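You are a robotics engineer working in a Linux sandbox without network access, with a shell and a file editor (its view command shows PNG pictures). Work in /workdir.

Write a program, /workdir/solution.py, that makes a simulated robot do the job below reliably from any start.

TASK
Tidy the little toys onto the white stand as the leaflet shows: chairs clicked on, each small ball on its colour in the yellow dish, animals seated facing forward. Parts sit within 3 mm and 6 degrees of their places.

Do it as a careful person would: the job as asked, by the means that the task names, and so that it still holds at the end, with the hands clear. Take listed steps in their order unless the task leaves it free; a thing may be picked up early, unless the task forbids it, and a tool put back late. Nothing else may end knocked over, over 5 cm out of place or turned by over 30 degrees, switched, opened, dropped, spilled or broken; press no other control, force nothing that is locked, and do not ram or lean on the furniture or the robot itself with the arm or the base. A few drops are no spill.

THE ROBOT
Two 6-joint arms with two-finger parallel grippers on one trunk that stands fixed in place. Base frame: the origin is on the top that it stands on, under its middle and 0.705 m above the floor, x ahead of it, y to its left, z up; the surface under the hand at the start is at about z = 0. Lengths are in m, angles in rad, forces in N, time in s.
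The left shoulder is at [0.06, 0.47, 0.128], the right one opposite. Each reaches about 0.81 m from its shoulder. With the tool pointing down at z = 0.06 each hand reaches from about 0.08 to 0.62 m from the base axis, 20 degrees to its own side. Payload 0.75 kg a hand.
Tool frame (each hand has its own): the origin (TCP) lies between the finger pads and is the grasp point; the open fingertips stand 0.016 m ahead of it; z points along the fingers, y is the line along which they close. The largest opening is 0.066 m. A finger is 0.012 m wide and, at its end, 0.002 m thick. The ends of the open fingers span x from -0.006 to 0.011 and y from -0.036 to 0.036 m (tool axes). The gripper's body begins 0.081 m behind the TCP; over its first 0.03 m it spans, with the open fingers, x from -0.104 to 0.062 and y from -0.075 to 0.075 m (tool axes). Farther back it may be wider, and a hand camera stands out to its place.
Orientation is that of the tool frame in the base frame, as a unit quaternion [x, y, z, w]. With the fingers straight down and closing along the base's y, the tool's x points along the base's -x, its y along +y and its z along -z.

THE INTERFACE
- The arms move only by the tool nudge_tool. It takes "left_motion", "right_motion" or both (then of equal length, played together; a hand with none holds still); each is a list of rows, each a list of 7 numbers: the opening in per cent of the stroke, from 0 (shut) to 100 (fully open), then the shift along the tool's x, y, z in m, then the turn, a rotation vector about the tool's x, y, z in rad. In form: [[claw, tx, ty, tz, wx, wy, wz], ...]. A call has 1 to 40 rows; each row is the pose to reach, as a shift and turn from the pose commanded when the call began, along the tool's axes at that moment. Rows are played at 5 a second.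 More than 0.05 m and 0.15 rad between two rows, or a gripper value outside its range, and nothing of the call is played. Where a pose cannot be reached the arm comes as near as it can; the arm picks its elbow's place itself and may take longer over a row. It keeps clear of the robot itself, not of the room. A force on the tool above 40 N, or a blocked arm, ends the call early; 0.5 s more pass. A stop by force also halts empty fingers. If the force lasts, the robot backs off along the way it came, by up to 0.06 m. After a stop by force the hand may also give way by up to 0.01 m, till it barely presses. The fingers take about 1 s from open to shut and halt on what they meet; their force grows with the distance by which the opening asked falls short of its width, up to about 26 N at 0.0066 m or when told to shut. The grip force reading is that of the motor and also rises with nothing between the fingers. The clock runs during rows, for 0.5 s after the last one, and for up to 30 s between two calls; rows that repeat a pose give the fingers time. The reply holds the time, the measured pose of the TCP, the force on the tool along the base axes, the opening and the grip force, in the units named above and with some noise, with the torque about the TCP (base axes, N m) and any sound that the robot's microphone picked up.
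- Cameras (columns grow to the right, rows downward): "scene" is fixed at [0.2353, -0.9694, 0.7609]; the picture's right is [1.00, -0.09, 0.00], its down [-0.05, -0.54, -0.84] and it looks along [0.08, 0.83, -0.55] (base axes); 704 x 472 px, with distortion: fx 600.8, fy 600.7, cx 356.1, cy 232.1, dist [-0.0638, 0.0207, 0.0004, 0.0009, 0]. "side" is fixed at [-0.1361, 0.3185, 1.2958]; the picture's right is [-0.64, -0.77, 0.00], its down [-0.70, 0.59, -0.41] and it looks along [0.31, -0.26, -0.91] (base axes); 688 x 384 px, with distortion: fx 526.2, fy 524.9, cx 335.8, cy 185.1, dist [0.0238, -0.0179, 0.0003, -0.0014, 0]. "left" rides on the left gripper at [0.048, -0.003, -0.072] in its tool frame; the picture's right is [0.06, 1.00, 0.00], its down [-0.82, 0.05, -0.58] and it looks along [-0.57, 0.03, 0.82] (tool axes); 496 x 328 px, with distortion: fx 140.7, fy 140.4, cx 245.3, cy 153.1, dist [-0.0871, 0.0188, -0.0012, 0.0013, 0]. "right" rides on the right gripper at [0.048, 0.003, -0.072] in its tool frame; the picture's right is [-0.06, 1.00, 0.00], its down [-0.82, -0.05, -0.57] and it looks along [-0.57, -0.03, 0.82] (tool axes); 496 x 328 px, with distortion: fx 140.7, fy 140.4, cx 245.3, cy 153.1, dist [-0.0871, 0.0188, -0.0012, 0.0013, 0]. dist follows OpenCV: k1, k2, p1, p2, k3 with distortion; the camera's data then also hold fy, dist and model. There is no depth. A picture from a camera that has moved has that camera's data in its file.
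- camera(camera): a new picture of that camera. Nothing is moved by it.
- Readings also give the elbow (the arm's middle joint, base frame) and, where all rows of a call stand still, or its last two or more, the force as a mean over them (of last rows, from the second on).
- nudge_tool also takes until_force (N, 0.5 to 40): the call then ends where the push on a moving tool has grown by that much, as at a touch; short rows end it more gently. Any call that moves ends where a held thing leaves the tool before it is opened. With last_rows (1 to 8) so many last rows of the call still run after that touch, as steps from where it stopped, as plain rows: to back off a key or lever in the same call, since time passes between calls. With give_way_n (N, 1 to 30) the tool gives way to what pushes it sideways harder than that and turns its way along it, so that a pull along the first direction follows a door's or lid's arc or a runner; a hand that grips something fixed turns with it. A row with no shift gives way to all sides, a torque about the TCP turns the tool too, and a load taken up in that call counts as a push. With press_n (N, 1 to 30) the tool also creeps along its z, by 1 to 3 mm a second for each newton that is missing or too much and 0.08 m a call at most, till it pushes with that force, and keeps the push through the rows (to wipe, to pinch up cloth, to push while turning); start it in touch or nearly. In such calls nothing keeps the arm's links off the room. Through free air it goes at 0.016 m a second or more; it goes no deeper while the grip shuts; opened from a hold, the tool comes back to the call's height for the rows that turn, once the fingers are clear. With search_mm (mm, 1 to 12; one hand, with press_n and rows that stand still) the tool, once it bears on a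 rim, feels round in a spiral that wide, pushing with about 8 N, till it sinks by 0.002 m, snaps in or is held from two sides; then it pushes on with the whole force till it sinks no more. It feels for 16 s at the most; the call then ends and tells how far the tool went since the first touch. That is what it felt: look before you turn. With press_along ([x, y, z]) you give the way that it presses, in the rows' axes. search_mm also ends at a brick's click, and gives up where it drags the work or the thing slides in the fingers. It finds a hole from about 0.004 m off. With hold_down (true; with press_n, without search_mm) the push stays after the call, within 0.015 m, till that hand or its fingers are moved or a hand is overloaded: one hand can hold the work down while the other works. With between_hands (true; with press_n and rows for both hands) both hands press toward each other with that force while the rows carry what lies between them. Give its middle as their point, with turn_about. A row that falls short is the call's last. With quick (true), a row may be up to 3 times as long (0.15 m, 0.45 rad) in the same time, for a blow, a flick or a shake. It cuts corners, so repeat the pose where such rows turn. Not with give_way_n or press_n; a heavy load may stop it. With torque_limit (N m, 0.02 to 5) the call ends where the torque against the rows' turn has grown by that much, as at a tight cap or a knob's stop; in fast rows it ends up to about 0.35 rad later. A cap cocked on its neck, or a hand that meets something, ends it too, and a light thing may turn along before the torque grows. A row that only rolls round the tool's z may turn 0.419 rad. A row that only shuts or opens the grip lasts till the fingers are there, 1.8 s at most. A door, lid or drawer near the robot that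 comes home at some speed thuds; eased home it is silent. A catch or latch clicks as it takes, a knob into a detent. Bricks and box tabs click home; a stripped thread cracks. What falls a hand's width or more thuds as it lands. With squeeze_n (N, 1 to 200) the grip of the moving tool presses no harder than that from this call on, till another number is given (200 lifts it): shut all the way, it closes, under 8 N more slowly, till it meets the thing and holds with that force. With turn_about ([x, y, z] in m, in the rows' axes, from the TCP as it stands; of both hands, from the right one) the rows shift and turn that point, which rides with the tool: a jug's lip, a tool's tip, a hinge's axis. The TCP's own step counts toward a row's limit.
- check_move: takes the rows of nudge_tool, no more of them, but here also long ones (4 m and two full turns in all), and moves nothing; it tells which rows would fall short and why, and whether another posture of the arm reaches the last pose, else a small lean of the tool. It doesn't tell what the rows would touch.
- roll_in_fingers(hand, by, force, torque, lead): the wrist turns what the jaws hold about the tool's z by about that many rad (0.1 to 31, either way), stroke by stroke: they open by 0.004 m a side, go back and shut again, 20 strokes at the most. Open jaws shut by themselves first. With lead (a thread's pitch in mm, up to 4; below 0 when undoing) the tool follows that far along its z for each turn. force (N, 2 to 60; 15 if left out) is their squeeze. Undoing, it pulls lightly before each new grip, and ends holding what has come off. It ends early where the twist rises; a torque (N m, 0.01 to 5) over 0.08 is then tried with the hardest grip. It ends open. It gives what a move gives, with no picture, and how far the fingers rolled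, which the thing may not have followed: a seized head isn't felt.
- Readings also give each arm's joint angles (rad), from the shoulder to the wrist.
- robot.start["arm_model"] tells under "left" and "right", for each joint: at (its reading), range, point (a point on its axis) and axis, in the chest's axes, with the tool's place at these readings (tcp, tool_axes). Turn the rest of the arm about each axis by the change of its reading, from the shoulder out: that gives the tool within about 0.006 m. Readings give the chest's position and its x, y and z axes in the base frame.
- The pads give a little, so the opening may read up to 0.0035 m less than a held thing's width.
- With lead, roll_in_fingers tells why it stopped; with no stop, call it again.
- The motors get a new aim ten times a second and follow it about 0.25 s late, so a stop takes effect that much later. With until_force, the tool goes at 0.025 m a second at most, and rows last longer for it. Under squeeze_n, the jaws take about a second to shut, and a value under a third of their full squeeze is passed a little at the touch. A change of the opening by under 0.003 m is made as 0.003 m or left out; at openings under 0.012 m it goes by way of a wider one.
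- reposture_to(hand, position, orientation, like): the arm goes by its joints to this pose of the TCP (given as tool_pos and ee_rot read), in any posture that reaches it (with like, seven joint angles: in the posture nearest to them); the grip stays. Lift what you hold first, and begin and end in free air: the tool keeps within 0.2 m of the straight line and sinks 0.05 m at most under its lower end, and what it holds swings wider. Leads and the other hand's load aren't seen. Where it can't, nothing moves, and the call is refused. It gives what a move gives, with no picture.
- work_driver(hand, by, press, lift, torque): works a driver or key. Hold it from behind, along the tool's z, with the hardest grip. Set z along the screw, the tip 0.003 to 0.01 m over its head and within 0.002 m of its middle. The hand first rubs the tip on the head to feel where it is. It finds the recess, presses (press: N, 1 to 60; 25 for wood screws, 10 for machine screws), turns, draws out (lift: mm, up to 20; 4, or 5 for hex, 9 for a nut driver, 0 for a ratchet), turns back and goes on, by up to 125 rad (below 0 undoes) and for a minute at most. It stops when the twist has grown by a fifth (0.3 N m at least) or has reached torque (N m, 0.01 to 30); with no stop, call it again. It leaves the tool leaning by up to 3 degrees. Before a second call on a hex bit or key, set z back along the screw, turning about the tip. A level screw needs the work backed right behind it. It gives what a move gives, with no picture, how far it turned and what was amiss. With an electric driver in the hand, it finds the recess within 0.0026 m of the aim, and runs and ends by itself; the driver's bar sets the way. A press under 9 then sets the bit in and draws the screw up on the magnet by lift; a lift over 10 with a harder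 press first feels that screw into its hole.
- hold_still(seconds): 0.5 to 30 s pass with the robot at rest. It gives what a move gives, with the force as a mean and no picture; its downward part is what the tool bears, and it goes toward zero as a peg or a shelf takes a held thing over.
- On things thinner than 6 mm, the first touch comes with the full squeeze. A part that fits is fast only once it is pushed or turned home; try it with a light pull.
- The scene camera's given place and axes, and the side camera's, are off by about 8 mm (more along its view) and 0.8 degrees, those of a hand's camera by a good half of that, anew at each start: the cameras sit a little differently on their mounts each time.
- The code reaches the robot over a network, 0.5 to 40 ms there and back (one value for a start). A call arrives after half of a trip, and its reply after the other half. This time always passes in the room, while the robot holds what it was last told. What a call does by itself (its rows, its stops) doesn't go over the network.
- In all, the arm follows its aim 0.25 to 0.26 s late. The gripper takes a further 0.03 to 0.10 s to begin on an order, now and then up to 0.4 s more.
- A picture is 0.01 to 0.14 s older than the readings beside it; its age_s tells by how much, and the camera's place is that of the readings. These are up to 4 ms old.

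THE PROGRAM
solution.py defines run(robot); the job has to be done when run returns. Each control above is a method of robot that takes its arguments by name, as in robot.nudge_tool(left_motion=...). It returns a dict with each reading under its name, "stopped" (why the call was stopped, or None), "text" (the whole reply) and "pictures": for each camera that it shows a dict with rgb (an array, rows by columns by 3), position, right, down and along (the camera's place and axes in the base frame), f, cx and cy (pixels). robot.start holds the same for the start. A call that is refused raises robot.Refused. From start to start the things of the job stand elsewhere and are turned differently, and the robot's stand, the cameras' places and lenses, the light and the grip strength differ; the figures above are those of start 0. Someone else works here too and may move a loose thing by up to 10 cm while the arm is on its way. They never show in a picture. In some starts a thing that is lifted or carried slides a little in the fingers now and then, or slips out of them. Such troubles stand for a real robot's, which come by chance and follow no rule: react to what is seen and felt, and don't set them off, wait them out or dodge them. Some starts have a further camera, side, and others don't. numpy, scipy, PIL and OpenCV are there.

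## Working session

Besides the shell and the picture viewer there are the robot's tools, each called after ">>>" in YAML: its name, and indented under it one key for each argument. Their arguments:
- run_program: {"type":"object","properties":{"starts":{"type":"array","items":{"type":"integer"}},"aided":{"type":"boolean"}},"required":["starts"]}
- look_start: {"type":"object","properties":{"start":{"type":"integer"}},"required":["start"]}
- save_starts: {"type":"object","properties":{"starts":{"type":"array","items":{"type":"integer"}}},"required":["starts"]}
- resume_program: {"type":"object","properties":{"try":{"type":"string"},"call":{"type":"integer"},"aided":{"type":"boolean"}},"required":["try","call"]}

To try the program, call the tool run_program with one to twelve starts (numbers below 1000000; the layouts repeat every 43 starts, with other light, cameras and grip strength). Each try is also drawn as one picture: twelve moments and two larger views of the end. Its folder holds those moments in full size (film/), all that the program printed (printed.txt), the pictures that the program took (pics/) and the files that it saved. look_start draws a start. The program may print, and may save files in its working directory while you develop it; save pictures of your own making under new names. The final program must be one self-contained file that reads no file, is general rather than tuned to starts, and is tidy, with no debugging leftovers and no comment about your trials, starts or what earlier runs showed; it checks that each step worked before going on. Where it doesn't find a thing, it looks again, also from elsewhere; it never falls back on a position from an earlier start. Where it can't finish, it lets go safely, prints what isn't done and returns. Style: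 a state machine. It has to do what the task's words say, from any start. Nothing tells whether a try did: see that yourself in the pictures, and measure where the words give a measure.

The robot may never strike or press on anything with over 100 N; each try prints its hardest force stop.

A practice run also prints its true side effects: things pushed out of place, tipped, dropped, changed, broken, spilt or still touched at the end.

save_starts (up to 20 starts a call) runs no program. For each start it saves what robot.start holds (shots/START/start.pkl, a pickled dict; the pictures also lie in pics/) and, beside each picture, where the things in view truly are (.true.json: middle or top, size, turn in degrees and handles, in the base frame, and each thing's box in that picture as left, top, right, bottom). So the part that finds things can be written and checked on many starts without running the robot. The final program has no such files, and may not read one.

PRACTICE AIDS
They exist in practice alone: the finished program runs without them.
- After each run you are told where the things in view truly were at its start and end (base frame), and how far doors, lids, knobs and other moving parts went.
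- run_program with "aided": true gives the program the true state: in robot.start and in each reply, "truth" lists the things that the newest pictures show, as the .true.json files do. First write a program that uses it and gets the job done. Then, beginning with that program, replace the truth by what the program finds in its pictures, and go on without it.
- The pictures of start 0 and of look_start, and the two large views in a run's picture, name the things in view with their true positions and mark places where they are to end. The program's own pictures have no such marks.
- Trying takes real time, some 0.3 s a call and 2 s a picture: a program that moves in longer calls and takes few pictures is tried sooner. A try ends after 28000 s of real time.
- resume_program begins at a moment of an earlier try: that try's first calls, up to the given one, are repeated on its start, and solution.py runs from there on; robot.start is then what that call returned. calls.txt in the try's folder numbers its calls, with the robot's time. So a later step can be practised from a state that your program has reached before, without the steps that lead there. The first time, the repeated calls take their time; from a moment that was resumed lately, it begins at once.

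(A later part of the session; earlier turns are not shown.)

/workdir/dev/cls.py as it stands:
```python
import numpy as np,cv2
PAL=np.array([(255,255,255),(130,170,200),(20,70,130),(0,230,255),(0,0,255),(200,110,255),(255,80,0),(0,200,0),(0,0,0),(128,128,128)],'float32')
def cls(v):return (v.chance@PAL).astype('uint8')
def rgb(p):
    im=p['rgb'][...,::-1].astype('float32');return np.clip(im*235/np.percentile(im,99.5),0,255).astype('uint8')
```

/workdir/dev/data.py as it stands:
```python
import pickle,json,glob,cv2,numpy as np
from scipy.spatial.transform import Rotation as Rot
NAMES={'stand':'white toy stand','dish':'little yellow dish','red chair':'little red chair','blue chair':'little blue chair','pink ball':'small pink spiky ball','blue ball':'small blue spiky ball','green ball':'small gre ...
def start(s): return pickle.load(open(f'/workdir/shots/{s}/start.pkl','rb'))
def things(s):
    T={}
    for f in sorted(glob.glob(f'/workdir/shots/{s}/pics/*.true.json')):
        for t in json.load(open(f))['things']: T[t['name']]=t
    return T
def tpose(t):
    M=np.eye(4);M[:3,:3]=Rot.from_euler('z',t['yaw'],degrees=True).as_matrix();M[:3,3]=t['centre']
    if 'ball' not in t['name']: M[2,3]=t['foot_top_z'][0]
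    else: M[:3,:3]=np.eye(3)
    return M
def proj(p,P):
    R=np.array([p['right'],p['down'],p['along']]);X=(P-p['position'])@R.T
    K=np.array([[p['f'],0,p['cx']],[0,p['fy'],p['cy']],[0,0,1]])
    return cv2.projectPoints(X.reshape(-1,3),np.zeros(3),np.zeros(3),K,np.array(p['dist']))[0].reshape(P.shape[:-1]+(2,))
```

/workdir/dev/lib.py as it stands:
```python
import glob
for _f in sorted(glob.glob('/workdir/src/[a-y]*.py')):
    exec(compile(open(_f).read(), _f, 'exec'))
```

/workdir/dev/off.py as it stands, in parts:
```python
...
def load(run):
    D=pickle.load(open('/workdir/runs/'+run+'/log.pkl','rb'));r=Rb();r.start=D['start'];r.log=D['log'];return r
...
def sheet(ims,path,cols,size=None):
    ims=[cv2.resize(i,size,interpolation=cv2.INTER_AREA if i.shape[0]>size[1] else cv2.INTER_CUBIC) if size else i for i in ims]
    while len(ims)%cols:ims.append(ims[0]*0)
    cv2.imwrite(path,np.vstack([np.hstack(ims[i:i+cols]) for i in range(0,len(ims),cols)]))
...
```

```bash
cd /workdir && cut -c1-190 runs/014_start25/notes.txt | grep -v "^   fit .* sc 0.[0-3]" | head -250
```

```text
SURVEY   call 0 t 0
   fit dish sc 0.71 sup 0.80 n 668 [306.3 366.9   6.7] 
   fit blue chair sc 0.87 sup 0.92 n 246 [170.9 125.7   0. ] 
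   fit blue chair sc 0.45 sup 0.45 n 111 [ 284.9 -374.9   -2.1] 
   fit red chair sc 0.88 sup 0.91 n 274 [355.4 220.4   5.1] 
   fit blue ball sc 0.85 sup 0.90 n 131 [ 332.8 -206.1   27.1] 
   fit pink ball sc 0.77 sup 0.80 n 126 [498.7 123.9  23.6] 
   fit green ball sc 0.85 sup 0.89 n 152 [ 351.5 -147.4   29.8] 
   fit rabbit sc 0.68 sup 0.78 n 194 [ 436.7 -154.9    5.5] 
   fit bear sc 0.70 sup 0.78 n 301 [481.7 -48.1   0.1] 
   missing []
PLAN blue chair right call 44 t 124
   grip lean 0 stopover None
APPROACH blue chair left call 45 t 142
   MOVED little blue chair [0.168, 0.129, 0.023] [0.095, 0.085, 0.023] 24.0 0
FIND blue chair left call 48 t 150
   fit blue chair sc 0.82 sup 0.88 n 222 [97.6 81.4 -1.7] 
PLAN blue chair left call 57 t 185
   grip lean 0 stopover None
APPROACH blue chair left call 57 t 185
   fit blue chair sc 0.91 sup 0.97 n 143 [ 0.7  1.4  1.  -0.1 -0.2 -1.3] 
   fit blue chair sc 0.92 sup 0.95 n 153 [-0.2 -0.1 -0.   0.   0.1  0.3] 
   fit blue chair sc 0.92 sup 0.96 n 185 [ 0.2  0.1  0.2 -0.2  0.1 -0.1] 
GRASP blue chair left call 64 t 198
   fit blue chair sc 0.92 sup 0.94 n 179 [ 0.1  0.5 -0.3  0.1  0.  -0.3] 
   gap 54.6
CARRY blue chair left call 67 t 202
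LOWER blue chair left call 68 t 206
   fit blue chair sc 0.91 sup 0.93 n 153 [ 0.3  0.  -0.1 -0.3 -0.2 -0.8] TRUE [-2.   0.8 48.6] yaw 2 tilt 1
   fit blue chair sc 0.89 sup 0.90 n 165 [-0.2 -0.1  0.1 -0.2  0.3  0.2] TRUE [-1.   0.7 14.6] yaw 3 tilt 0
   call 74 HEARD snap STOPPED None
   push from [-0.2 -0.5 15.9 -0.   0.1  0.1] to [ 0.6 -0.2  4.5 -0.2 -0.  -0.1] f [ 2.5 -2.5  7.9]
CLICK blue chair left call 74 t 215
RELEASE blue chair left call 74 t 215
   fit blue chair sc 0.89 sup 0.93 n 125 [ 0.7 -0.1 -0.2 -0.8 -0.5 -0.2] TRUE [-1.   0.7 -0.4] yaw 2 tilt 0
PLAN red chair left call 78 t 220
   grip lean 0 stopover None
APPROACH red chair left call 78 t 220
   fit red chair sc 0.89 sup 0.95 n 133 [ 0.7  0.5  1.2  0.2 -0.  -1. ] 
   fit red chair sc 0.90 sup 0.95 n 162 [-0.2  0.1 -0.1 -0.1  0.2  0.1] 
   fit red chair sc 0.86 sup 0.89 n 165 [ 0.2  0.2  0.1  0.2 -0.2 -0.2] 
GRASP red chair left call 84 t 230
   fit red chair sc 0.85 sup 0.86 n 153 [-0.1  0.2 -0.2 -1.1 -0.9 -0.2] 
   gap 54.3
CARRY red chair left call 87 t 234
LOWER red chair left call 88 t 239
   fit red chair sc 0.87 sup 0.91 n 158 [ 0.2  0.2 -0.1  0.7 -0.6  0.4] TRUE [-1.5 -1.  46.6] yaw 1 tilt 1
   fit red chair sc 0.87 sup 0.93 n 173 [-0.  -0.2 -0.2 -0.6  0.2  0.3] TRUE [-2.4  0.1 14.6] yaw 1 tilt 1
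   call 95 HEARD snap STOPPED None
   push from [ 0.2  0.1 16.6 -0.  -0.2  0.4] to [ 1.4  0.2  3.6 -0.3 -0.2 -0.3] f [ 1.6 -1.1  2.5]
CLICK red chair left call 95 t 249
RELEASE red chair left call 95 t 249
   fit red chair sc 0.87 sup 0.95 n 127 [ 0.8  0.3 -1.1 -1.3  0.1 -0.4] TRUE [-0.4 -0.1 -0.4] yaw 1 tilt 0
PLAN dish left call 99 t 255
   grip lean 0 stopover None
APPROACH dish left call 99 t 255
   fit dish sc 0.73 sup 0.74 n 295 [ 0.5  0.2 -0.2  0.  -0.2 -0.2] 
   fit dish sc 0.75 sup 0.76 n 318 [ 0.3 -0.1  0.  -0.1 -0.   0.1] 
   fit dish sc 0.76 sup 0.75 n 279 [-0.6 -0.4  0.1 -0.5  0.  -0.1] 
GRASP dish left call 107 t 271
   fit dish sc 0.75 sup 0.73 n 259 [ 1.5  2.4 -0.1 -0.1 -0.1  0.1] 
   gap 25.8
CARRY dish left call 110 t 275
LOWER dish left call 111 t 281
   fit dish sc 0.82 sup 0.82 n 305 [-0.2  0.   0.1 -0.3 -0.1 -0. ] TRUE [ 1.8  0.7 30.6] yaw 1 tilt 1
   fit dish sc 0.82 sup 0.81 n 295 [ 0.  -0.  -0.  -0.1 -0.  -0. ] TRUE [ 1.7 -0.3 17.6] yaw 1 tilt 0
   push from [ 0.1 -0.4 21.6 -0.3 -0.1  0. ] to [-1.5 -0.1  4.4  0.1  0.2 -0. ] f [ 5.  -8.6 10.1]
RELEASE dish left call 124 t 298
   stand True [-0.4 -1.1  0.4 -0.   0.  -0.4]
   fit dish sc 0.81 sup 0.86 n 381 [ 0.1 -0.2 -0.1 -0.2 -0.   0.3] TRUE [-0.3 -0.1 -0.4] yaw 1 tilt 0
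PLAN blue ball left call 128 t 304
   grip lean 0 stopover None
APPROACH blue ball right call 129 t 311
   fit blue ball sc 0.75 sup 0.64 n 46 [-0.9  0.2  4.2 -0.   0.   0. ] 
   fit blue ball sc 0.73 sup 0.62 n 43 [-0.  -0.7  1.  -0.  -0.   0. ] 
   fit blue ball sc 0.66 sup 0.52 n 31 [ 0.3 -0.   0.2  0.   0.  -0. ] 
GRASP blue ball right call 137 t 325
   fit blue ball sc 0.59 sup 0.41 n 23 [-1.3  3.1 -4.6 -0.   0.   0. ] 
   gap 41.7
CARRY blue ball right call 140 t 330
LOWER blue ball right call 141 t 333
   fit blue ball sc 0.60 sup 0.44 n 21 [-0.4  0.8  0.6  0.  -0.  -0. ] TRUE [-1.  -1.4 46.6]
   fit blue ball sc 0.59 sup 0.44 n 23 [ 0.9 -0.7  0.   0.   0.   0. ] TRUE [-0.2 -3.5  8.6]
   push from [-0.2  0.1  9.9 -0.3 -0.1 -0. ] to [ 0.6  0.3  3.1  0.4 -0.2 -0.2] f [-5.8 -8.4 -2.1]
RELEASE blue ball right call 153 t 349
   fit blue ball sc 0.84 sup 0.83 n 60 [ 0.9 -0.7  3.8  0.  -0.  -0. ] TRUE [0.2 0.5 0.6]
PLAN blue ball right call 157 t 354
   grip lean 12 stopover None
APPROACH blue ball left call 159 t 364
   fit blue ball sc 0.79 sup 0.76 n 53 [-1.   0.9 -0.8  0.  -0.  -0. ] 
   fit blue ball sc 0.76 sup 0.72 n 51 [ 0.3  0.8  0.1  0.   0.  -0. ] 
   fit blue ball sc 0.68 sup 0.59 n 39 [ 0.2 -0.3  0.1 -0.  -0.   0. ] 
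GRASP blue ball left call 167 t 381
   fit blue ball sc 0.56 sup 0.42 n 19 [-1.1  0.6 -4.5 -0.   0.   0. ] 
   gap 41.7
CARRY blue ball left call 170 t 385
LOWER blue ball left call 171 t 387
   fit blue ball sc 0.63 sup 0.53 n 27 [-0.4 -0.3  0.4  0.  -0.  -0. ] TRUE [-3.1 -3.2 50.6]
   stand True [-0.6  0.7 -1.2 -0.  -0.   0. ]
   fit blue ball sc 0.62 sup 0.49 n 28 [ 0.9  0.1 -0.3 -0.   0.   0. ] TRUE [-3.1 -2.3  7.6]
   push from [-0.3 -0.1  9.3 -0.1 -0.1  0.1] to [ 0.8 -0.2  2.5 -0.2 -0.1 -0. ] f [  5.8 -10.2   5.9]
RELEASE blue ball left call 180 t 399
   fit blue ball sc 0.81 sup 0.80 n 60 [-1.7 -3.4  4.   0.  -0.  -0. ] TRUE [-2.1 -2.3  0.6]
PLAN blue ball left call 184 t 404
   grip lean 12 stopover None
APPROACH blue ball left call 184 t 404
   fit blue ball sc 0.70 sup 0.59 n 40 [-1.4  0.5  0.2  0.  -0.   0. ] 
   fit blue ball sc 0.72 sup 0.67 n 43 [-0.7  0.1  0.2  0.  -0.   0. ] 
   fit blue ball sc 0.65 sup 0.55 n 31 [ 0.   0.5 -0.1  0.  -0.   0. ] 
GRASP blue ball left call 191 t 418
   fit blue ball sc 0.55 sup 0.40 n 20 [ 2.6 -1.4 -4.3  0.   0.   0. ] 
   gap 41.7
CARRY blue ball left call 194 t 422
LOWER blue ball left call 196 t 432
   fit blue ball sc 0.60 sup 0.47 n 25 [ 0.9 -0.4 -1.  -0.   0.   0. ] TRUE [-2.1 -2.3 53.6]
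   fit blue ball sc 0.57 sup 0.42 n 23 [ 0.1  0.1  0.2 -0.  -0.   0. ] TRUE [-3.1 -2.3 10.6]
   push from [ 0.4  0.1 10.9  0.2 -0.3  0.1] to [ 1.  -0.5  1.5 -0.  -0.2  0.1] f [ 2.5 -4.3  1.2]
RELEASE blue ball left call 204 t 442
   fit blue ball sc 0.78 sup 0.75 n 52 [-1.4 -4.   4.3 -0.  -0.   0. ] TRUE [-2.1 -3.3  0.6]
PLAN blue ball left call 208 t 448
   grip lean 12 stopover None
APPROACH blue ball left call 208 t 448
   fit blue ball sc 0.75 sup 0.68 n 46 [-1.1  0.2 -0.4 -0.  -0.   0. ] 
   fit blue ball sc 0.72 sup 0.64 n 40 [-0.8  0.5  0.4 -0.   0.  -0. ] 
   fit blue ball sc 0.68 sup 0.58 n 33 [ 0.7 -0.3 -0.7  0.  -0.   0. ] 
GRASP blue ball left call 216 t 463
   fit blue ball sc 0.53 sup 0.38 n 18 [ 0.7  0.5 -2.5  0.  -0.   0. ] 
   gap 41.7
CARRY blue ball left call 219 t 467
LOWER blue ball left call 220 t 469
   fit blue ball sc 0.58 sup 0.42 n 20 [ 0.8 -0.9 -2.1 -0.  -0.  -0. ] TRUE [ 0.2  0.5 50.6]
   fit blue ball sc 0.65 sup 0.53 n 25 [-0.3 -0.1  1.5  0.  -0.   0. ] TRUE [-0.8  0.6 10.6]
   push from [ 0.2  0.1 10.8  0.1  0.   0. ] to [ 1.  -0.5  3.5 -0.3 -0.5 -0.1] f [ 5.5 -8.6  4.5]
RELEASE blue ball left call 230 t 482
   fit blue ball sc 0.72 sup 0.64 n 42 [-2.8 -2.2  3.5  0.  -0.   0. ] TRUE [-2.1 -2.3  0.6]
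PLAN blue ball left call 234 t 488
   grip lean 12 stopover None
APPROACH blue ball left call 234 t 488
   fit blue ball sc 0.75 sup 0.69 n 46 [-0.1  0.2  0.4  0.  -0.   0. ] 
   fit blue ball sc 0.71 sup 0.64 n 38 [-0.2  0.1  0.5 -0.   0.  -0. ] 
   fit blue ball sc 0.67 sup 0.55 n 32 [ 0.1  0.1 -0.2 -0.  -0.  -0. ] 
GRASP blue ball left call 240 t 494
   fit blue ball sc 0.58 sup 0.41 n 19 [ 3.7 -2.9 -7.1  0.   0.   0. ] 
   gap 41.7
CARRY blue ball left call 243 t 498
LOWER blue ball left call 245 t 508
   fit blue ball sc 0.60 sup 0.46 n 25 [ 1.3 -1.3  1.5 -0.   0.   0. ] TRUE [-0.3 -5.5 56.6]
   stand True [-0.6  1.2  0.1  0.   0.   0. ]
   fit blue ball sc 0.63 sup 0.50 n 27 [ 0.3 -0.3  0.8 -0.  -0.   0. ] TRUE [-2.1 -2.3 11.6]
   push from [-0.1 -0.5 11.   0.1 -0.   0. ] to [ 1.9 -1.1  1.7 -0.4 -0.1  0.1] f [-0.4  2.9 -0.9]
RELEASE blue ball left call 253 t 518
   fit blue ball sc 0.81 sup 0.80 n 59 [-1.5 -4.1  4.4 -0.  -0.  -0. ] TRUE [-2.1 -3.3  0.6]
PLAN blue ball left call 257 t 524
   grip lean 12 stopover None
APPROACH blue ball left call 257 t 524
   fit blue ball sc 0.73 sup 0.67 n 45 [-1.6  0.   0.2  0.   0.   0. ] 
   fit blue ball sc 0.71 sup 0.63 n 38 [ 0.5  0.3 -0.5 -0.  -0.   0. ] 
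   fit blue ball sc 0.64 sup 0.55 n 33 [-1.4  0.4  0.8 -0.   0.  -0. ] 
GRASP blue ball left call 265 t 540
   fit blue ball sc 0.59 sup 0.47 n 20 [ 2.5 -1.1 -5.2 -0.  -0.  -0. ] 
   gap 41.7
CARRY blue ball left call 268 t 544
LOWER blue ball left call 270 t 553
   fit blue ball sc 0.58 sup 0.45 n 24 [ 0.9 -0.2 -0.6 -0.  -0.   0. ] TRUE [-2.  -1.3 53.6]
   fit blue ball sc 0.65 sup 0.54 n 31 [ 0.4 -0.   1.  -0.  -0.   0. ] TRUE [-3.1 -2.3 10.6]
   push from [-0.3  0.1  9.1  0.2  0.1 -0. ] to [-0.3 -0.7  2.6 -0.3 -0.1 -0.3] f [ 4.2 -8.8  2.9]
RELEASE blue ball left call 278 t 564
   fit blue ball sc 0.80 sup 0.77 n 56 [-1.9 -4.9  4.  -0.  -0.   0. ] TRUE [-3.2 -4.2  0.6]
PLAN blue ball left call 282 t 569
   grip lean 12 stopover None
APPROACH blue ball left call 282 t 569
   fit blue ball sc 0.74 sup 0.67 n 41 [-1.9  0.6  0.1 -0.  -0.   0. ] 
   fit blue ball sc 0.75 sup 0.71 n 42 [-0.   0.1  0.3  0.   0.   0. ] 
   fit blue ball sc 0.67 sup 0.56 n 33 [-0.1  0.5  0.1 -0.  -0.  -0. ] 
GRASP blue ball left call 289 t 583
   fit blue ball sc 0.55 sup 0.39 n 18 [ 2.7 -1.6 -7.   0.  -0.   0. ] 
   gap 41.7
CARRY blue ball left call 292 t 588
LOWER blue ball left call 294 t 598
   fit blue ball sc 0.60 sup 0.46 n 25 [ 0.3 -0.5  0.  -0.  -0.   0. ] TRUE [-3.  -1.3 54.6]
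   fit blue ball sc 0.69 sup 0.59 n 32 [ 0.3  0.1  0.4  0.  -0.  -0. ] TRUE [-2.  -1.3 11.6]
   push from [ 0.2 -0.1 10.5  0.2 -0.4  0.1] to [ 1.  -0.7  0.4 -0.1 -0.2 -0.2] f [ 1.9 -3.8  0.7]
RELEASE blue ball left call 302 t 608
   fit blue ball sc 0.82 sup 0.81 n 58 [-1.5 -4.3  4.6 -0.   0.   0. ] TRUE [-3.1 -3.2  0.6]
PLAN blue ball left call 306 t 614
   grip lean 12 stopover None
APPROACH blue ball left call 306 t 614
   fit blue ball sc 0.74 sup 0.68 n 46 [-1.3  0.5 -1.  -0.  -0.   0. ] 
   fit blue ball sc 0.71 sup 0.63 n 39 [-0.8 -0.2  0.2 -0.   0.  -0. ] 
   fit blue ball sc 0.65 sup 0.55 n 32 [ 0.2  0.2 -0.3 -0.  -0.  -0. ] 
GRASP blue ball left call 314 t 629
   fit blue ball sc 0.62 sup 0.49 n 25 [ 1.4 -0.7 -3.  -0.   0.  -0. ] 
   gap 41.7
CARRY blue ball left call 317 t 633
LOWER blue ball left call 319 t 643
   fit blue ball sc 0.57 sup 0.44 n 25 [ 0.6 -0.2  0.5  0.  -0.  -0. ] TRUE [-2.  -1.3 51.6]
   fit blue ball sc 0.63 sup 0.51 n 28 [ 0.1 -0.3  0.3 -0.   0.   0. ] TRUE [-2.1 -2.3  7.6]
   push from [ 0.1  0.5  9.9  0.2  0.9 -0.1] to [ 1.6 -1.5  4.2 -0.4 -0.4  0. ] f [ 3.9 -7.3  2.3]
RELEASE blue ball left call 334 t 663
   fit blue ball sc 0.78 sup 0.75 n 53 [-1.5 -4.3  4.7 -0.  -0.   0. ] TRUE [-3.1 -3.2  0.6]
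PLAN pink ball left call 338 t 669
   grip lean 6 stopover None
APPROACH pink ball left call 338 t 669
   fit pink ball sc 0.73 sup 0.67 n 46 [-1.  -0.   3.2 -0.  -0.   0. ] 
   fit pink ball sc 0.74 sup 0.66 n 43 [ 0.5 -0.8  1.6  0.   0.   0. ] 
   fit pink ball sc 0.74 sup 0.65 n 43 [-0.1  0.2  0.4  0.  -0.  -0. ] 
GRASP pink ball left call 347 t 690
   fit pink ball sc 0.66 sup 0.51 n 28 [-0.4  1.7 -3.7 -0.   0.   0. ] 
   gap 41.7
CARRY pink ball left call 350 t 695
LOWER pink ball left call 351 t 699
   fit pink ball sc 0.63 sup 0.49 n 22 [ 0.7 -0.1 -1.  -0.   0.  -0. ] TRUE [-0.9  1.2 48.6]
   fit pink ball sc 0.68 sup 0.58 n 31 [-1.1 -1.1  3.2 -0.   0.  -0. ] TRUE [-1.   0.2  8.6]
   push from [-0.2  0.5 10.6 -0.1  0.1 -0.2] to [-0.1 -1.5  6.7 -0.6 -0.3  0.3] f [ 1.4 -3.8  3.8]
CARRY pink ball left call 363 t 715
LOWER pink ball left call 364 t 717
   fit pink ball sc 0.56 sup 0.41 n 22 [ 0.5  0.2 -1.4  0.  -0.  -0. ] TRUE [ 0.   0.1 47.6]
   fit pink ball sc 0.58 sup 0.44 n 23 [ 0.1  0.1  0.3  0.  -0.  -0. ] TRUE [-0.8  2.2  5.6]
   push from [-0.7  0.9  9.3 -0.5 -0.4 -0.2] to [-0.  -0.5  5.3 -0.6 -0.3  0.3] f [-1.9  2.2  0.4]
RELEASE pink ball left call 379 t 736
   fit pink ball sc 0.78 sup 0.75 n 52 [-2.9  2.1  5.1  0.  -0.   0. ] TRUE [-1.7  3.2  0.6]
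PLAN pink ball left call 383 t 742
   grip lean 0 stopover None
APPROACH pink ball right call 384 t 749
   fit pink ball sc 0.73 sup 0.67 n 44 [-1.3  0.   0.3 -0.   0.  -0. ] 
   fit pink ball sc 0.71 sup 0.63 n 42 [-0.3 -0.3  0.8  0.   0.   0. ] 
   fit pink ball sc 0.66 sup 0.55 n 33 [-0.2 -0.1 -0.  -0.   0.  -0. ] 
GRASP pink ball right call 392 t 762
   fit pink ball sc 0.60 sup 0.50 n 22 [ 2.3  1.  -3.7  0.   0.   0. ] 
   gap 41.7
CARRY pink ball right call 395 t 766
LOWER pink ball right call 397 t 776
   fit pink ball sc 0.56 sup 0.52 n 28 [-0.4  0.  -1.6 -0.  -0.   0. ] TRUE [ 0.9 -1.  49.6]
   stand True [-0.  -1.3  0.2 -0.  -0.  -0.2]
   fit pink ball sc 0.58 sup 0.49 n 25 [ 0.5 -0.5 -0.3  0.   0.  -0. ] TRUE [ 0.8 -2.   7.6]
   push from [ 0.4  0.2 10.7  0.2 -0.3  0.3] to [ 0.1  0.5  4.7  0.3 -0.2 -0.1] f [1.3 2.7 1.6]
RELEASE pink ball right call 407 t 789
   fit pink ball sc 0.75 sup 0.73 n 52 [-0.8  3.   6.1  0.   0.  -0. ] TRUE [-1.7  3.2  0.6]
PLAN pink ball right call 411 t 795
   grip lean 0 stopover None
APPROACH pink ball right call 411 t 795
   fit pink ball sc 0.83 sup 0.80 n 56 [-2.6 -0.4 -0.9  0.  -0.   0. ] 
   fit pink ball sc 0.78 sup 0.73 n 52 [-0.2 -0.3  0.3 -0.  -0.  -0. ] 
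   fit pink ball sc 0.68 sup 0.58 n 36 [-0.1  0.  -0.7  0.  -0.  -0. ] 
GRASP pink ball right call 421 t 813
   fit pink ball sc 0.58 sup 0.45 n 22 [ 1.4  1.  -3.3 -0.  -0.  -0. ] 
   gap 41.7
CARRY pink ball right call 424 t 817
LOWER pink ball right call 425 t 819
   fit pink ball sc 0.56 sup 0.41 n 20 [-0.4 -0.5  1.2  0.  -0.   0. ] TRUE [-1.2 -1.8 51.6]
```

```bash
cd /workdir && ls runs/014_start0 runs/014_start25 | head -50; ls runs
```

```text
runs/014_start0:
calls.txt
film
film.png
log.pkl
notes.txt
pics
printed.txt
solution.py

runs/014_start25:
calls.txt
film
film.png
log.pkl
notes.txt
pics
printed.txt
solution.py
004_start5
005_start0
006_start3
006_start8
007_start0
007_start8
008_start11
008_start3
009_start11
009_start3
010_start11
010_start3
011_start11
012_start32
012_start8
013_start0
014_start0
014_start25
```

```bash
cd /workdir && cut -c1-170 runs/014_start25/notes.txt | grep -v "^   fit .* sc 0.[0-3]" | tail -n +250 | grep -v "ball sc" | grep -v "^APPROACH\|^CARRY\|^GRASP\|grip lean 0\|gap 41.7" | tail -120; python - <<'E'
import sys;sys.path.insert(0,'dev')
import data
for s in (0,25):
    for n,t in data.things(s).items():
        if 'ball' in n or 'dish' in n: print(s,{k:v for k,v in t.items() if k!='box'})
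E
```

```text
   push from [ 0.2 -0.1 10.6 -0.1  0.   0. ] to [ 0.1  0.8  5.1  0.4 -0.3  0.1] f [1.4 2.8 3.4]
RELEASE pink ball right call 438 t 836
PLAN pink ball right call 442 t 842
LET_GO pink ball right call 454 t 857
   MOVED small pink spiky ball [0.313, -0.011, 0.103] [0.315, -0.009, 0.056] 87.0 9
FIND pink ball right call 456 t 861
FIND pink ball right call 484 t 927
PLAN green ball right call 504 t 966
LOWER green ball right call 516 t 996
   push from [-0.3  0.1  9.2 -0.7  0.2  0.1] to [ 1.6  0.7  1.4  0.4 -0.1 -0.1] f [5.  8.  4.3]
RELEASE green ball right call 529 t 1013
PLAN green ball right call 533 t 1018
   grip lean 6 stopover None
LOWER green ball left call 546 t 1051
   stand True [-0.8  1.1 -1.   0.2  0.   0.1]
   push from [-0.2 -0.2  9.6 -0.4 -0.1 -0. ] to [ 0.7 -1.   4.9 -0.5 -0.4 -0. ] f [ 1.1 -3.   2.1]
RELEASE green ball left call 554 t 1062
PLAN green ball left call 558 t 1067
LOWER green ball left call 570 t 1089
   push from [ 0.1  0.1  9.4  0.2 -0.4  0.2] to [ 1.2 -0.4  1.4 -0.3  0.1 -0.2] f [ 1.3  0.2 -0.2]
RELEASE green ball left call 577 t 1098
PLAN rabbit left call 581 t 1103
   fit rabbit sc 0.76 sup 0.84 n 92 [-1.8 -0.1  0.7 -0.1 -0.1  1.1] 
   fit rabbit sc 0.81 sup 0.89 n 101 [ 0.1  0.1 -0.7  0.1 -0.  -1.4] 
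   fit rabbit sc 0.74 sup 0.89 n 160 [-0.2 -0.4  0.9 -0.2  0.1  0.5] 
   fit rabbit sc 0.62 sup 0.86 n 129 [ 1.4  0.8  0.3 -0.4 -0.5  1.8] 
   gap 35.0
LOWER rabbit right call 595 t 1136
   fit rabbit sc 0.69 sup 0.83 n 117 [ 0.1 -0.   0.2 -0.1 -0.1 -1.3] TRUE [-254.2  -89.9   12.6] yaw 24 tilt 0
   fit rabbit sc 0.78 sup 0.85 n 132 [-0.2  0.   0.   0.1  0.2 -1. ] TRUE [-255.1  -88.8  -45.4] yaw 25 tilt 0
   push from [ 0.2 -0.3  6.8  0.   0.1  0. ] to [ 0.8  0.5  5.   0.4 -0.2  0. ] f [-0.9 -6.4 -2. ]
RELEASE rabbit right call 601 t 1144
PLAN rabbit right call 604 t 1150
   fit rabbit sc 0.76 sup 0.86 n 114 [ 0.4  1.  -3.4 -0.3 -0.3  1. ] 
   fit rabbit sc 0.75 sup 0.83 n 145 [-0.  -0.   0.2 -0.2  0.1  0.1] 
   fit rabbit sc 0.76 sup 0.85 n 208 [ 0.1  0.   0.1 -0.2 -0.  -0.4] 
   fit rabbit sc 0.65 sup 0.79 n 189 [ 1.9 -0.3  0.7 -0.6 -2.8 -0.7] 
   gap 32.8
LOWER rabbit left call 616 t 1179
   fit rabbit sc 0.63 sup 0.81 n 189 [-0.3 -0.2  0.5  0.   0.2  0.4] TRUE [-4.5 -0.3 62.6] yaw 1 tilt 1
   fit rabbit sc 0.63 sup 0.80 n 188 [ 0.   0.1 -0.2  0.  -0.  -0.2] TRUE [-2.4  0.5  4.6] yaw 0 tilt 0
   push from [-0.1  0.6  8.  -0.2  0.   0. ] to [ 0.8 -0.7  4.3 -0.4 -0.1  0. ] f [ 5.2 -5.3  9.4]
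RELEASE rabbit left call 627 t 1194
   fit rabbit sc 0.60 sup 0.85 n 97 [-0.3 -0.9  2.9  0.2 -0.5 -0.2] TRUE [-1.5 -0.5 -0.4] yaw 0 tilt 0
PLAN rabbit left call 631 t 1201
   fit rabbit sc 0.62 sup 0.84 n 91 [ 0.1  0.2 -1.  -0.1 -0.  -0.4] 
   fit rabbit sc 0.62 sup 0.85 n 124 [ 0.   0.2 -0.4 -0.1  0.3  0.6] 
   fit rabbit sc 0.63 sup 0.84 n 199 [ 0.2  0.1 -1.  -0.3  0.3 -0.1] 
   fit rabbit sc 0.62 sup 0.83 n 190 [ 0.9  0.7 -0.4 -0.6 -0.3 -0.1] 
   gap 32.8
LOWER rabbit left call 641 t 1214
   fit rabbit sc 0.62 sup 0.78 n 180 [-0.1 -0.   0.2 -0.   0.   0.3] TRUE [-2.4  0.5 61.6] yaw 0 tilt 1
   fit rabbit sc 0.64 sup 0.80 n 173 [ 0.1  0.1 -0.1  0.1 -0.1 -0.3] TRUE [-2.4  0.5  3.6] yaw 0 tilt 1
   push from [-0.4  0.3  7.5  0.3  0.3 -0.1] to [-0.1  0.5  3.8 -0.1 -0.1 -0.2] f [ 3.9 -3.9  5.8]
RELEASE rabbit left call 649 t 1226
   fit rabbit sc 0.63 sup 0.87 n 108 [-1.   0.4  1.5 -0.5 -0.4 -0.6] TRUE [-1.3  1.4 -0.4] yaw 0 tilt 0
PLAN bear left call 653 t 1231
   grip lean 24 stopover None
   fit bear sc 0.72 sup 0.89 n 80 [-0.5 -0.5  1.7  0.  -0.  -0.1] 
   fit bear sc 0.75 sup 0.87 n 84 [ 0.2 -0.4  0.3  0.1 -0.1 -0.5] 
   fit bear sc 0.74 sup 0.82 n 84 [-0.3  0.3 -0.4  0.3  0.1  0.3] 
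   fit bear sc 0.75 sup 0.78 n 85 [-0.2  3.   0.2  2.7  0.7  0.4] 
   gap 35.3
LOWER bear right call 668 t 1276
   fit bear sc 0.66 sup 0.73 n 84 [ 0.7 -1.  -0.2 -1.1 -0.6 -1.4] TRUE [ 0.1 -1.4 58.6] yaw 0 tilt 1
   fit bear sc 0.72 sup 0.76 n 89 [-0.3  0.2  0.4  0.   0.3  0.5] TRUE [ 0.1 -1.4  8.6] yaw 2 tilt 0
   push from [ 0.3  0.   6.3 -0.1 -0.3 -0.2] to [ 0.5  0.8  3.6  0.5 -0.2  0.1] f [ 0.2  2.4 -0.3]
RELEASE bear right call 682 t 1295
   fit bear sc 0.71 sup 0.79 n 67 [1.9 0.8 0.3 1.1 0.2 2.8] TRUE [ 1.2 -0.5 -0.4] yaw 1 tilt 0
REVIEW bear right call 686 t 1301
   fit blue chair sc 0.59 sup 0.70 n 94 [ 0.5  0.3 -0.3 -0.8 -0.8  5.5] TRUE [-1.   0.7 -0.4] yaw 3 tilt 0
PLAN blue chair left call 695 t 1341
   grip lean 12 stopover None
   fit blue chair sc 0.61 sup 0.81 n 59 [-0.   0.6 -0.4 -0.   0.  -4.9] 
   fit blue chair sc 0.65 sup 0.80 n 66 [ 0.3  0.1 -0.  -0.   0.1  1.1] 
   fit blue chair sc 0.63 sup 0.74 n 64 [-0.2  0.1 -0.1  0.  -0.1 14.7] 
   MOVED white toy stand [0.343, 0.048, 0.022] [0.34, 0.056, 0.038] 6.0 9
   MOVED little yellow dish [0.346, 0.01, 0.039] [0.345, 0.016, 0.05] 4.0 9
   MOVED small pink spiky ball [0.315, -0.01, 0.056] [0.315, -0.007, 0.064] 88.0 15
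   MOVED small blue spiky ball [0.379, -0.006, 0.056] [0.379, -0.003, 0.062] 39.0 51
   MOVED small green spiky ball [0.344, 0.047, 0.056] [0.343, 0.05, 0.072] 76.0 30
   MOVED little brown bear [0.297, 0.105, 0.086] [0.297, 0.101, 0.112] 6.0 9
   MOVED little white rabbit [0.38, 0.118, 0.097] [0.378, 0.119, 0.124] 19.0 1
   MOVED little red chair [0.295, 0.11, 0.05] [0.293, 0.112, 0.078] 7.0 9
   gap 54.3
LET_GO blue chair left call 705 t 1357
   MOVED white toy stand [0.34, 0.056, 0.038] [0.34, 0.06, 0.022] 6.0 0
   MOVED little yellow dish [0.345, 0.016, 0.05] [0.344, 0.023, 0.039] 3.0 0
   MOVED small pink spiky ball [0.315, -0.007, 0.064] [0.313, 0.002, 0.056] 82.0 8
   MOVED small blue spiky ball [0.379, -0.003, 0.062] [0.377, 0.006, 0.056] 34.0 45
   MOVED small green spiky ball [0.343, 0.05, 0.072] [0.342, 0.06, 0.056] 122.0 29
   MOVED little brown bear [0.297, 0.101, 0.112] [0.294, 0.136, 0.083] -8.0 57
   MOVED little white rabbit [0.378, 0.119, 0.124] [0.378, 0.153, 0.088] -8.0 59
   MOVED little red chair [0.293, 0.112, 0.078] [0.292, 0.122, 0.05] 6.0 0
   MOVED little blue chair [0.376, 0.121, 0.076] [0.375, 0.13, 0.05] 9.0 0
FIND blue chair left call 707 t 1362
   fit blue chair sc 0.48 sup 0.55 n 74 [ 284.  -369.7    1.8] 
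FIND blue chair right call 734 t 1422
   fit blue chair sc 0.48 sup 0.55 n 80 [ 283.8 -368.3    3.1] 
REVIEW blue chair right call 754 t 1462
   stand False [0. 0. 0. 0. 0. 0.]
FIND red chair left call 763 t 1500
FIND red chair right call 782 t 1537
FIND red chair right call 802 t 1577
REVIEW red chair right call 822 t 1617
   stand False [0. 0. 0. 0. 0. 0.]
   fit dish sc 0.41 sup 0.57 n 285 [-2.  12.3 -1.1 -0.8 -0.1 -1.6] TRUE [ 0.1  0.8 -0.4] yaw -3 tilt 0
FIND dish left call 831 t 1654
FIND dish right call 850 t 1692
FIND dish right call 870 t 1732
REVIEW dish right call 890 t 1772
   stand False [0. 0. 0. 0. 0. 0.]
REVIEW dish left call 899 t 1810
   stand False [0. 0. 0. 0. 0. 0.]
REVIEW dish left call 907 t 1834
   stand False [0. 0. 0. 0. 0. 0.]
REVIEW dish left call 915 t 1858
   stand False [0. 0. 0. 0. 0. 0.]
FINISH dish left call 923 t 1882
END real 1875 s, cpu 122 s, clock 1895
0 {'name': 'little yellow dish', 'centre': [0.257, 0.343, 0.017], 'size': [0.134, 0.134, 0.024], 'yaw': -68.0, 'tilt': 0, 'foot_top_z': [0.005, 0.029]}
0 {'name': 'small pink spiky ball', 'centre': [0.256, -0.121, 0.029], 'size': [0.047, 0.047, 0.047], 'yaw': 145.0, 'tilt': 32, 'foot_top_z': [-0.006, 0.063]}
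0 {'name': 'small blue spiky ball', 'centre': [0.219, -0.224, 0.029], 'size': [0.047, 0.047, 0.047], 'yaw': -90.0, 'tilt': 122, 'foot_top_z': [-0.008, 0.065]}
0 {'name': 'small green spiky ball', 'centre': [0.35, -0.142, 0.03], 'size': [0.047, 0.047, 0.047], 'yaw': -90.0, 'tilt': 0, 'foot_top_z': [0.006, 0.053]}
25 {'name': 'little yellow dish', 'centre': [0.302, 0.371, 0.017], 'size': [0.134, 0.134, 0.024], 'yaw': -63.0, 'tilt': 0, 'foot_top_z': [0.005, 0.029]}
25 {'name': 'small pink spiky ball', 'centre': [0.494, 0.13, 0.024], 'size': [0.047, 0.047, 0.047], 'yaw': -15.0, 'tilt': 0, 'foot_top_z': [0.0, 0.047]}
25 {'name': 'small blue spiky ball', 'centre': [0.331, -0.2, 0.029], 'size': [0.047, 0.047, 0.047], 'yaw': 128.0, 'tilt': 62, 'foot_top_z': [-0.009, 0.066]}
25 {'name': 'small green spiky ball', 'centre': [0.35, -0.142, 0.03], 'size': [0.047, 0.047, 0.047], 'yaw': -90.0, 'tilt': 0, 'foot_top_z': [0.006, 0.053]}
```

View /workdir/runs/014_start25/film.png

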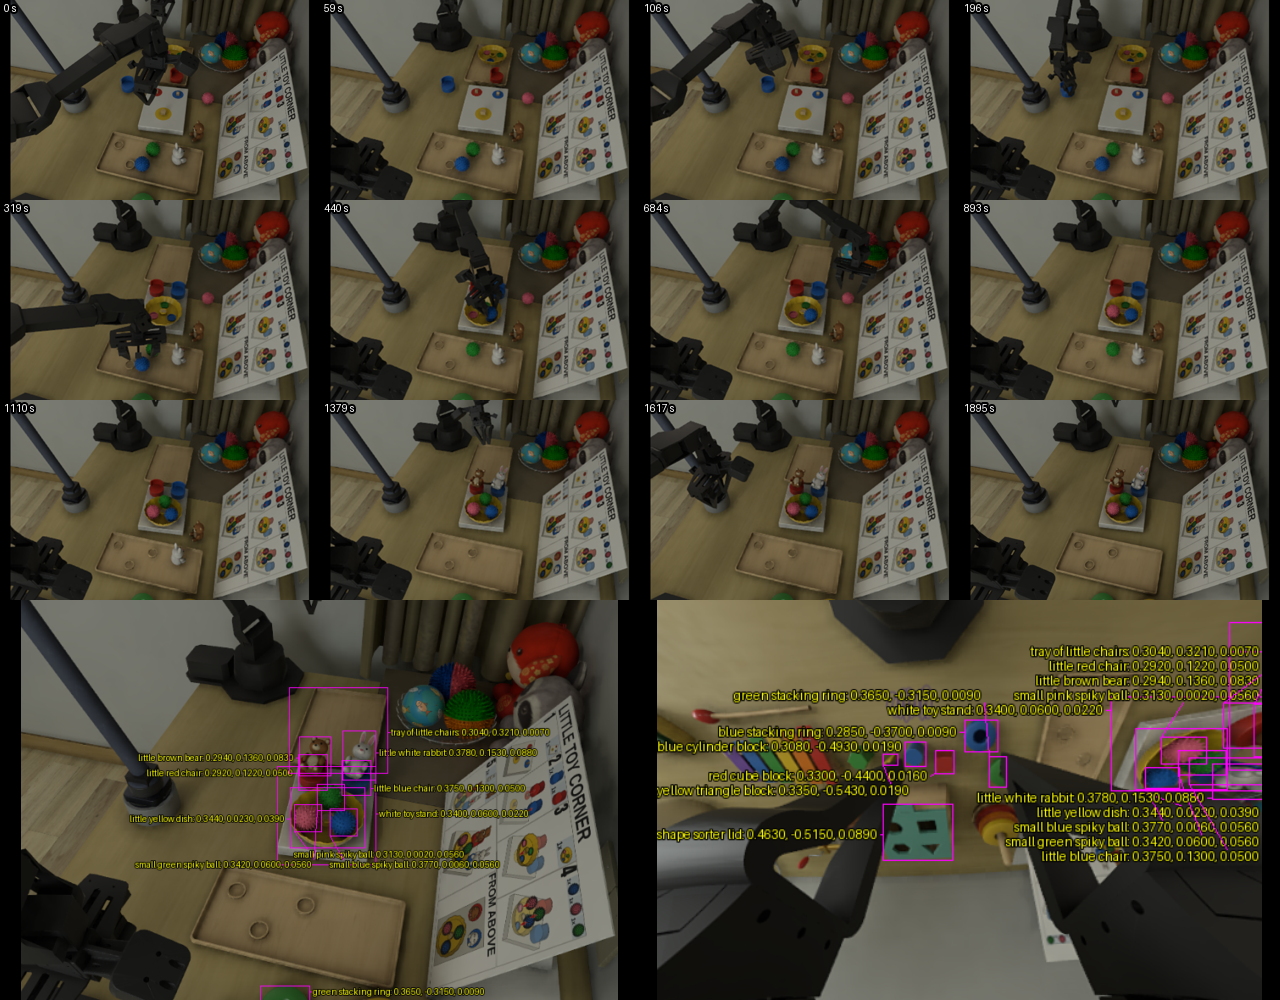

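```bash
cd /workdir && cat > /tmp/a.py <<'E'
import sys;sys.path.insert(0,'dev')
from off import *
r=load('014_start25')
ims=[]
for i in (103,106,109,127,156,183):
    # nearest camera call
    while r.log[i-1][0]!='camera': i+=1
    p=list(r.log[i-1][2]['pictures'].values())[0]
    print(i,[ (t['name'],t['centre'],t['yaw']) for t in r.log[i-1][2]['truth'] if 'dish' in t['name'] or 'blue sp' in t['name']])
    ims.append(cv2.resize(rgb(p)[20:260,110:380],None,fx=2.2,fy=2.2,interpolation=cv2.INTER_CUBIC))
sheet(ims,'v/a.png',3)
E
python /tmp/a.py; python -c "
import json;d=json.load(open('shots/0/pics/000_scene.png'.replace('.png','.true.json')));print(d.keys());print([t['name'] for t in d['things']])"
```

```text
103 [('little yellow dish', [0.302, 0.371, 0.017], -63.0), ('small blue spiky ball', [0.331, -0.2, 0.029], 128.0), ('clear scalloped dish', [0.531, 0.408, 0.015], -90.0), ('pink and blue spiky ball', [0.536, 0.469, 0.059], 13.0)]
110 [('little yellow dish', [0.303, 0.372, 0.059], -63.0), ('small blue spiky ball', [0.331, -0.2, 0.029], 128.0), ('clear scalloped dish', [0.531, 0.408, 0.015], -90.0), ('pink and blue spiky ball', [0.536, 0.469, 0.059], 13.0)]
110 [('little yellow dish', [0.303, 0.372, 0.059], -63.0), ('small blue spiky ball', [0.331, -0.2, 0.029], 128.0), ('clear scalloped dish', [0.531, 0.408, 0.015], -90.0), ('pink and blue spiky ball', [0.536, 0.469, 0.059], 13.0)]
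128 [('little yellow dish', [0.346, 0.01, 0.039], 6.0), ('small blue spiky ball', [0.331, -0.2, 0.029], 128.0)]
157 [('little yellow dish', [0.346, 0.01, 0.039], 5.0), ('small blue spiky ball', [0.38, -0.005, 0.056], 177.0)]
184 [('little yellow dish', [0.346, 0.01, 0.039], 0.0), ('small blue spiky ball', [0.378, -0.008, 0.056], 175.0)]
dict_keys(['time_s', 'things'])
['white toy stand', 'little yellow dish', 'small pink spiky ball', 'small blue spiky ball', 'small green spiky ball', 'little brown bear', 'little white rabbit', 'little red chair', 'little blue chair', 'tray of little toys', 'green stacking ring', 'yellow stacking ring', 'orange stacking ring', 'blue stacking ring', 'red stacking ring', 'ring stacker']
```

View /workdir/v/a.png

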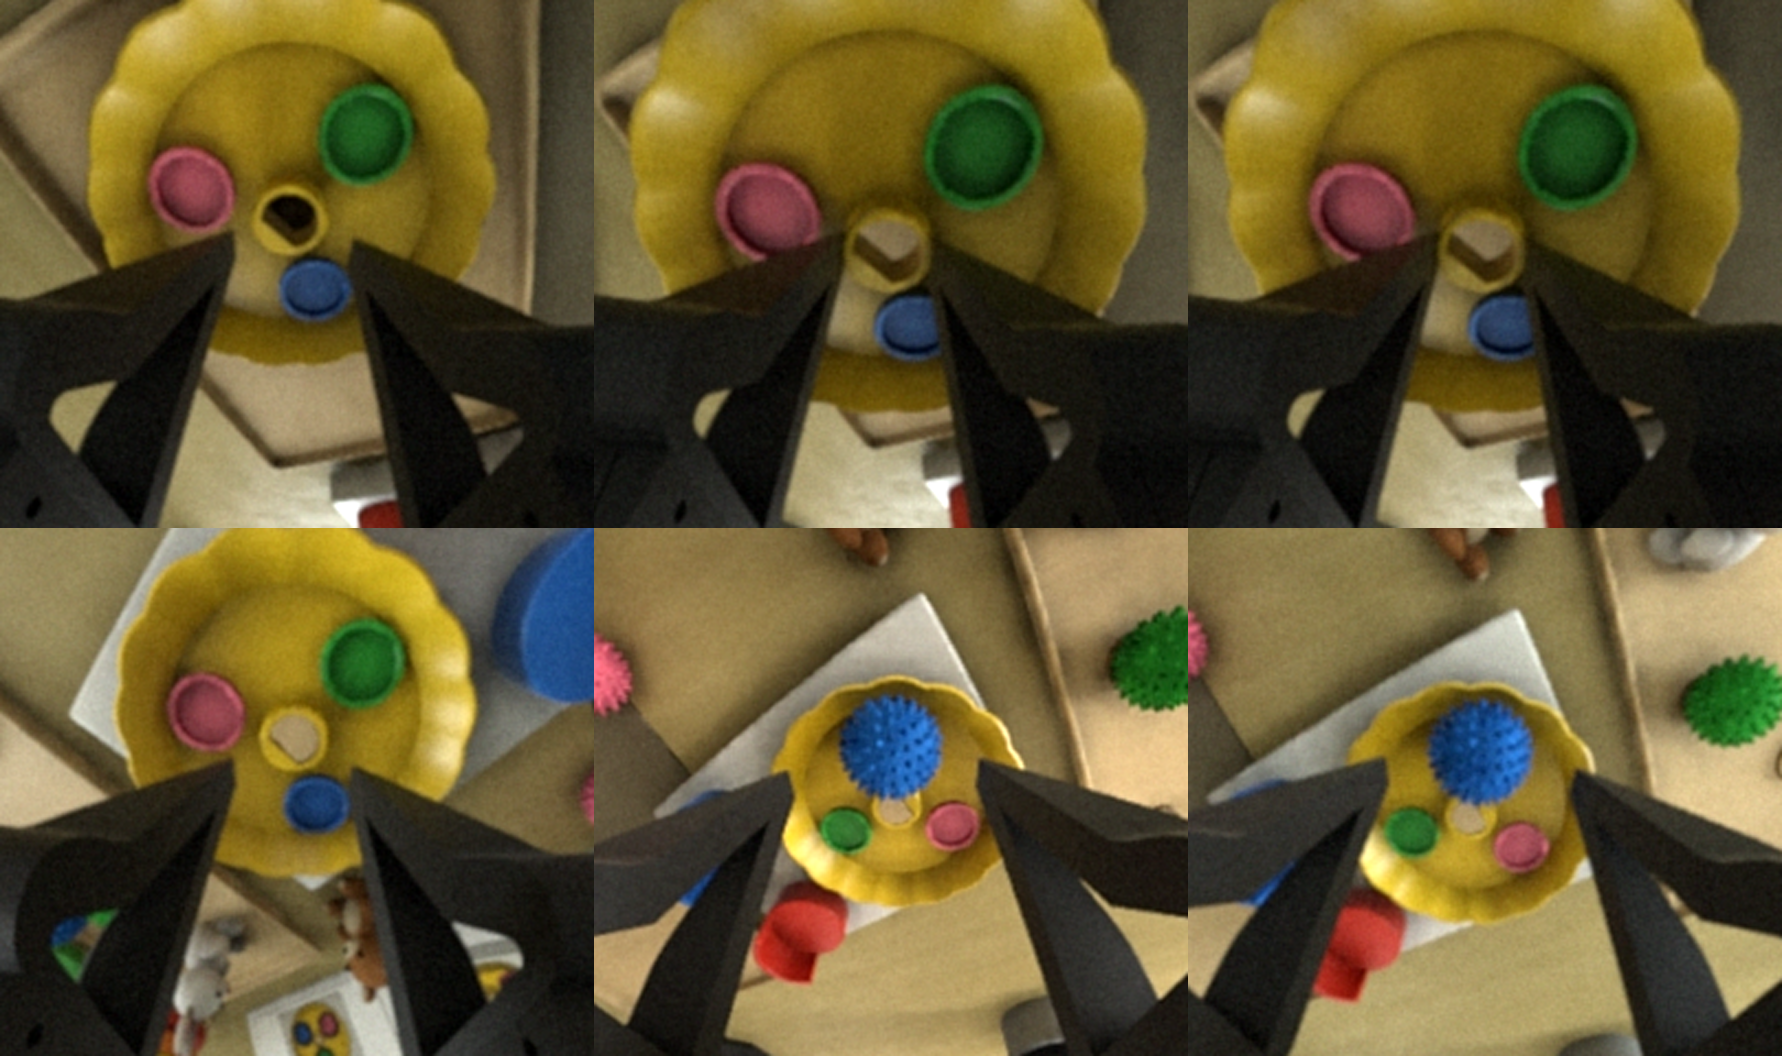

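```bash
cd /workdir && cat > /tmp/a.py <<'E'
import sys;sys.path.insert(0,'dev')
from off import *
for run,rng in (('014_start0',list(range(105,114))+list(range(143,151))),('014_start25',range(105,112))):
  r=load(run);print(run)
  for i in rng:
    n,k,rep=r.log[i-1]
    print(i,n,len(k.get('left_motion',[])),'clock %.1f'%rep['clock'],np.array(rep['left_tool_pos'])*1e3,'gap %.1f'%(rep['left_finger_gap']*1e3),'grip',rep['left_grip_force'],rep['left_ft_force'],[(t['centre'],t['yaw'],t['tilt']) for t in rep.get('truth',[]) if 'yellow dish' in t['name']],rep['stopped'])
r=load('014_start0');ims=[]
for i in (107,111,144,148):
    while r.log[i-1][0]!='camera': i+=1
    p=list(r.log[i-1][2]['pictures'].values())[0]
    ims.append(cv2.resize(rgb(p)[20:260,110:380],None,fx=1.6,fy=1.6,interpolation=cv2.INTER_CUBIC))
sheet(ims,'v/a.png',4)
print(r.log[109][2]['text'])
for i in (117,154): print(r.log[i-1][2]['left_joint angles'],r.log[i-1][2]['left_elbow'],r.log[i-1][2]['left_tool_pos'],r.log[i-1][2]['left_ft_force'])
E
python /tmp/a.py
```

```text
014_start0
105 nudge_tool 6 clock 242.3 [254.7 350.   53. ] gap 37.1 grip 0.0 [1.3, -1.1, -3.3] [([0.257, 0.343, 0.017], -68.0, 0)] NoneTraceback (most recent call last):
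  File "/tmp/a.py", line 7, in <module>
    print(i,n,len(k.get('left_motion',[])),'clock %.1f'%rep['clock'],np.array(rep['left_tool_pos'])*1e3,'gap %.1f'%(rep['left_finger_gap']*1e3),'grip',rep['left_grip_force'],rep['left_ft_force'],[(t['centre'],t['yaw'],t['tilt']) for t in rep.get('truth',[]) if 'yellow dish' in t['name']],rep['stopped'])
                                                        ~~~^^^^^^^^^
KeyError: 'clock'
```

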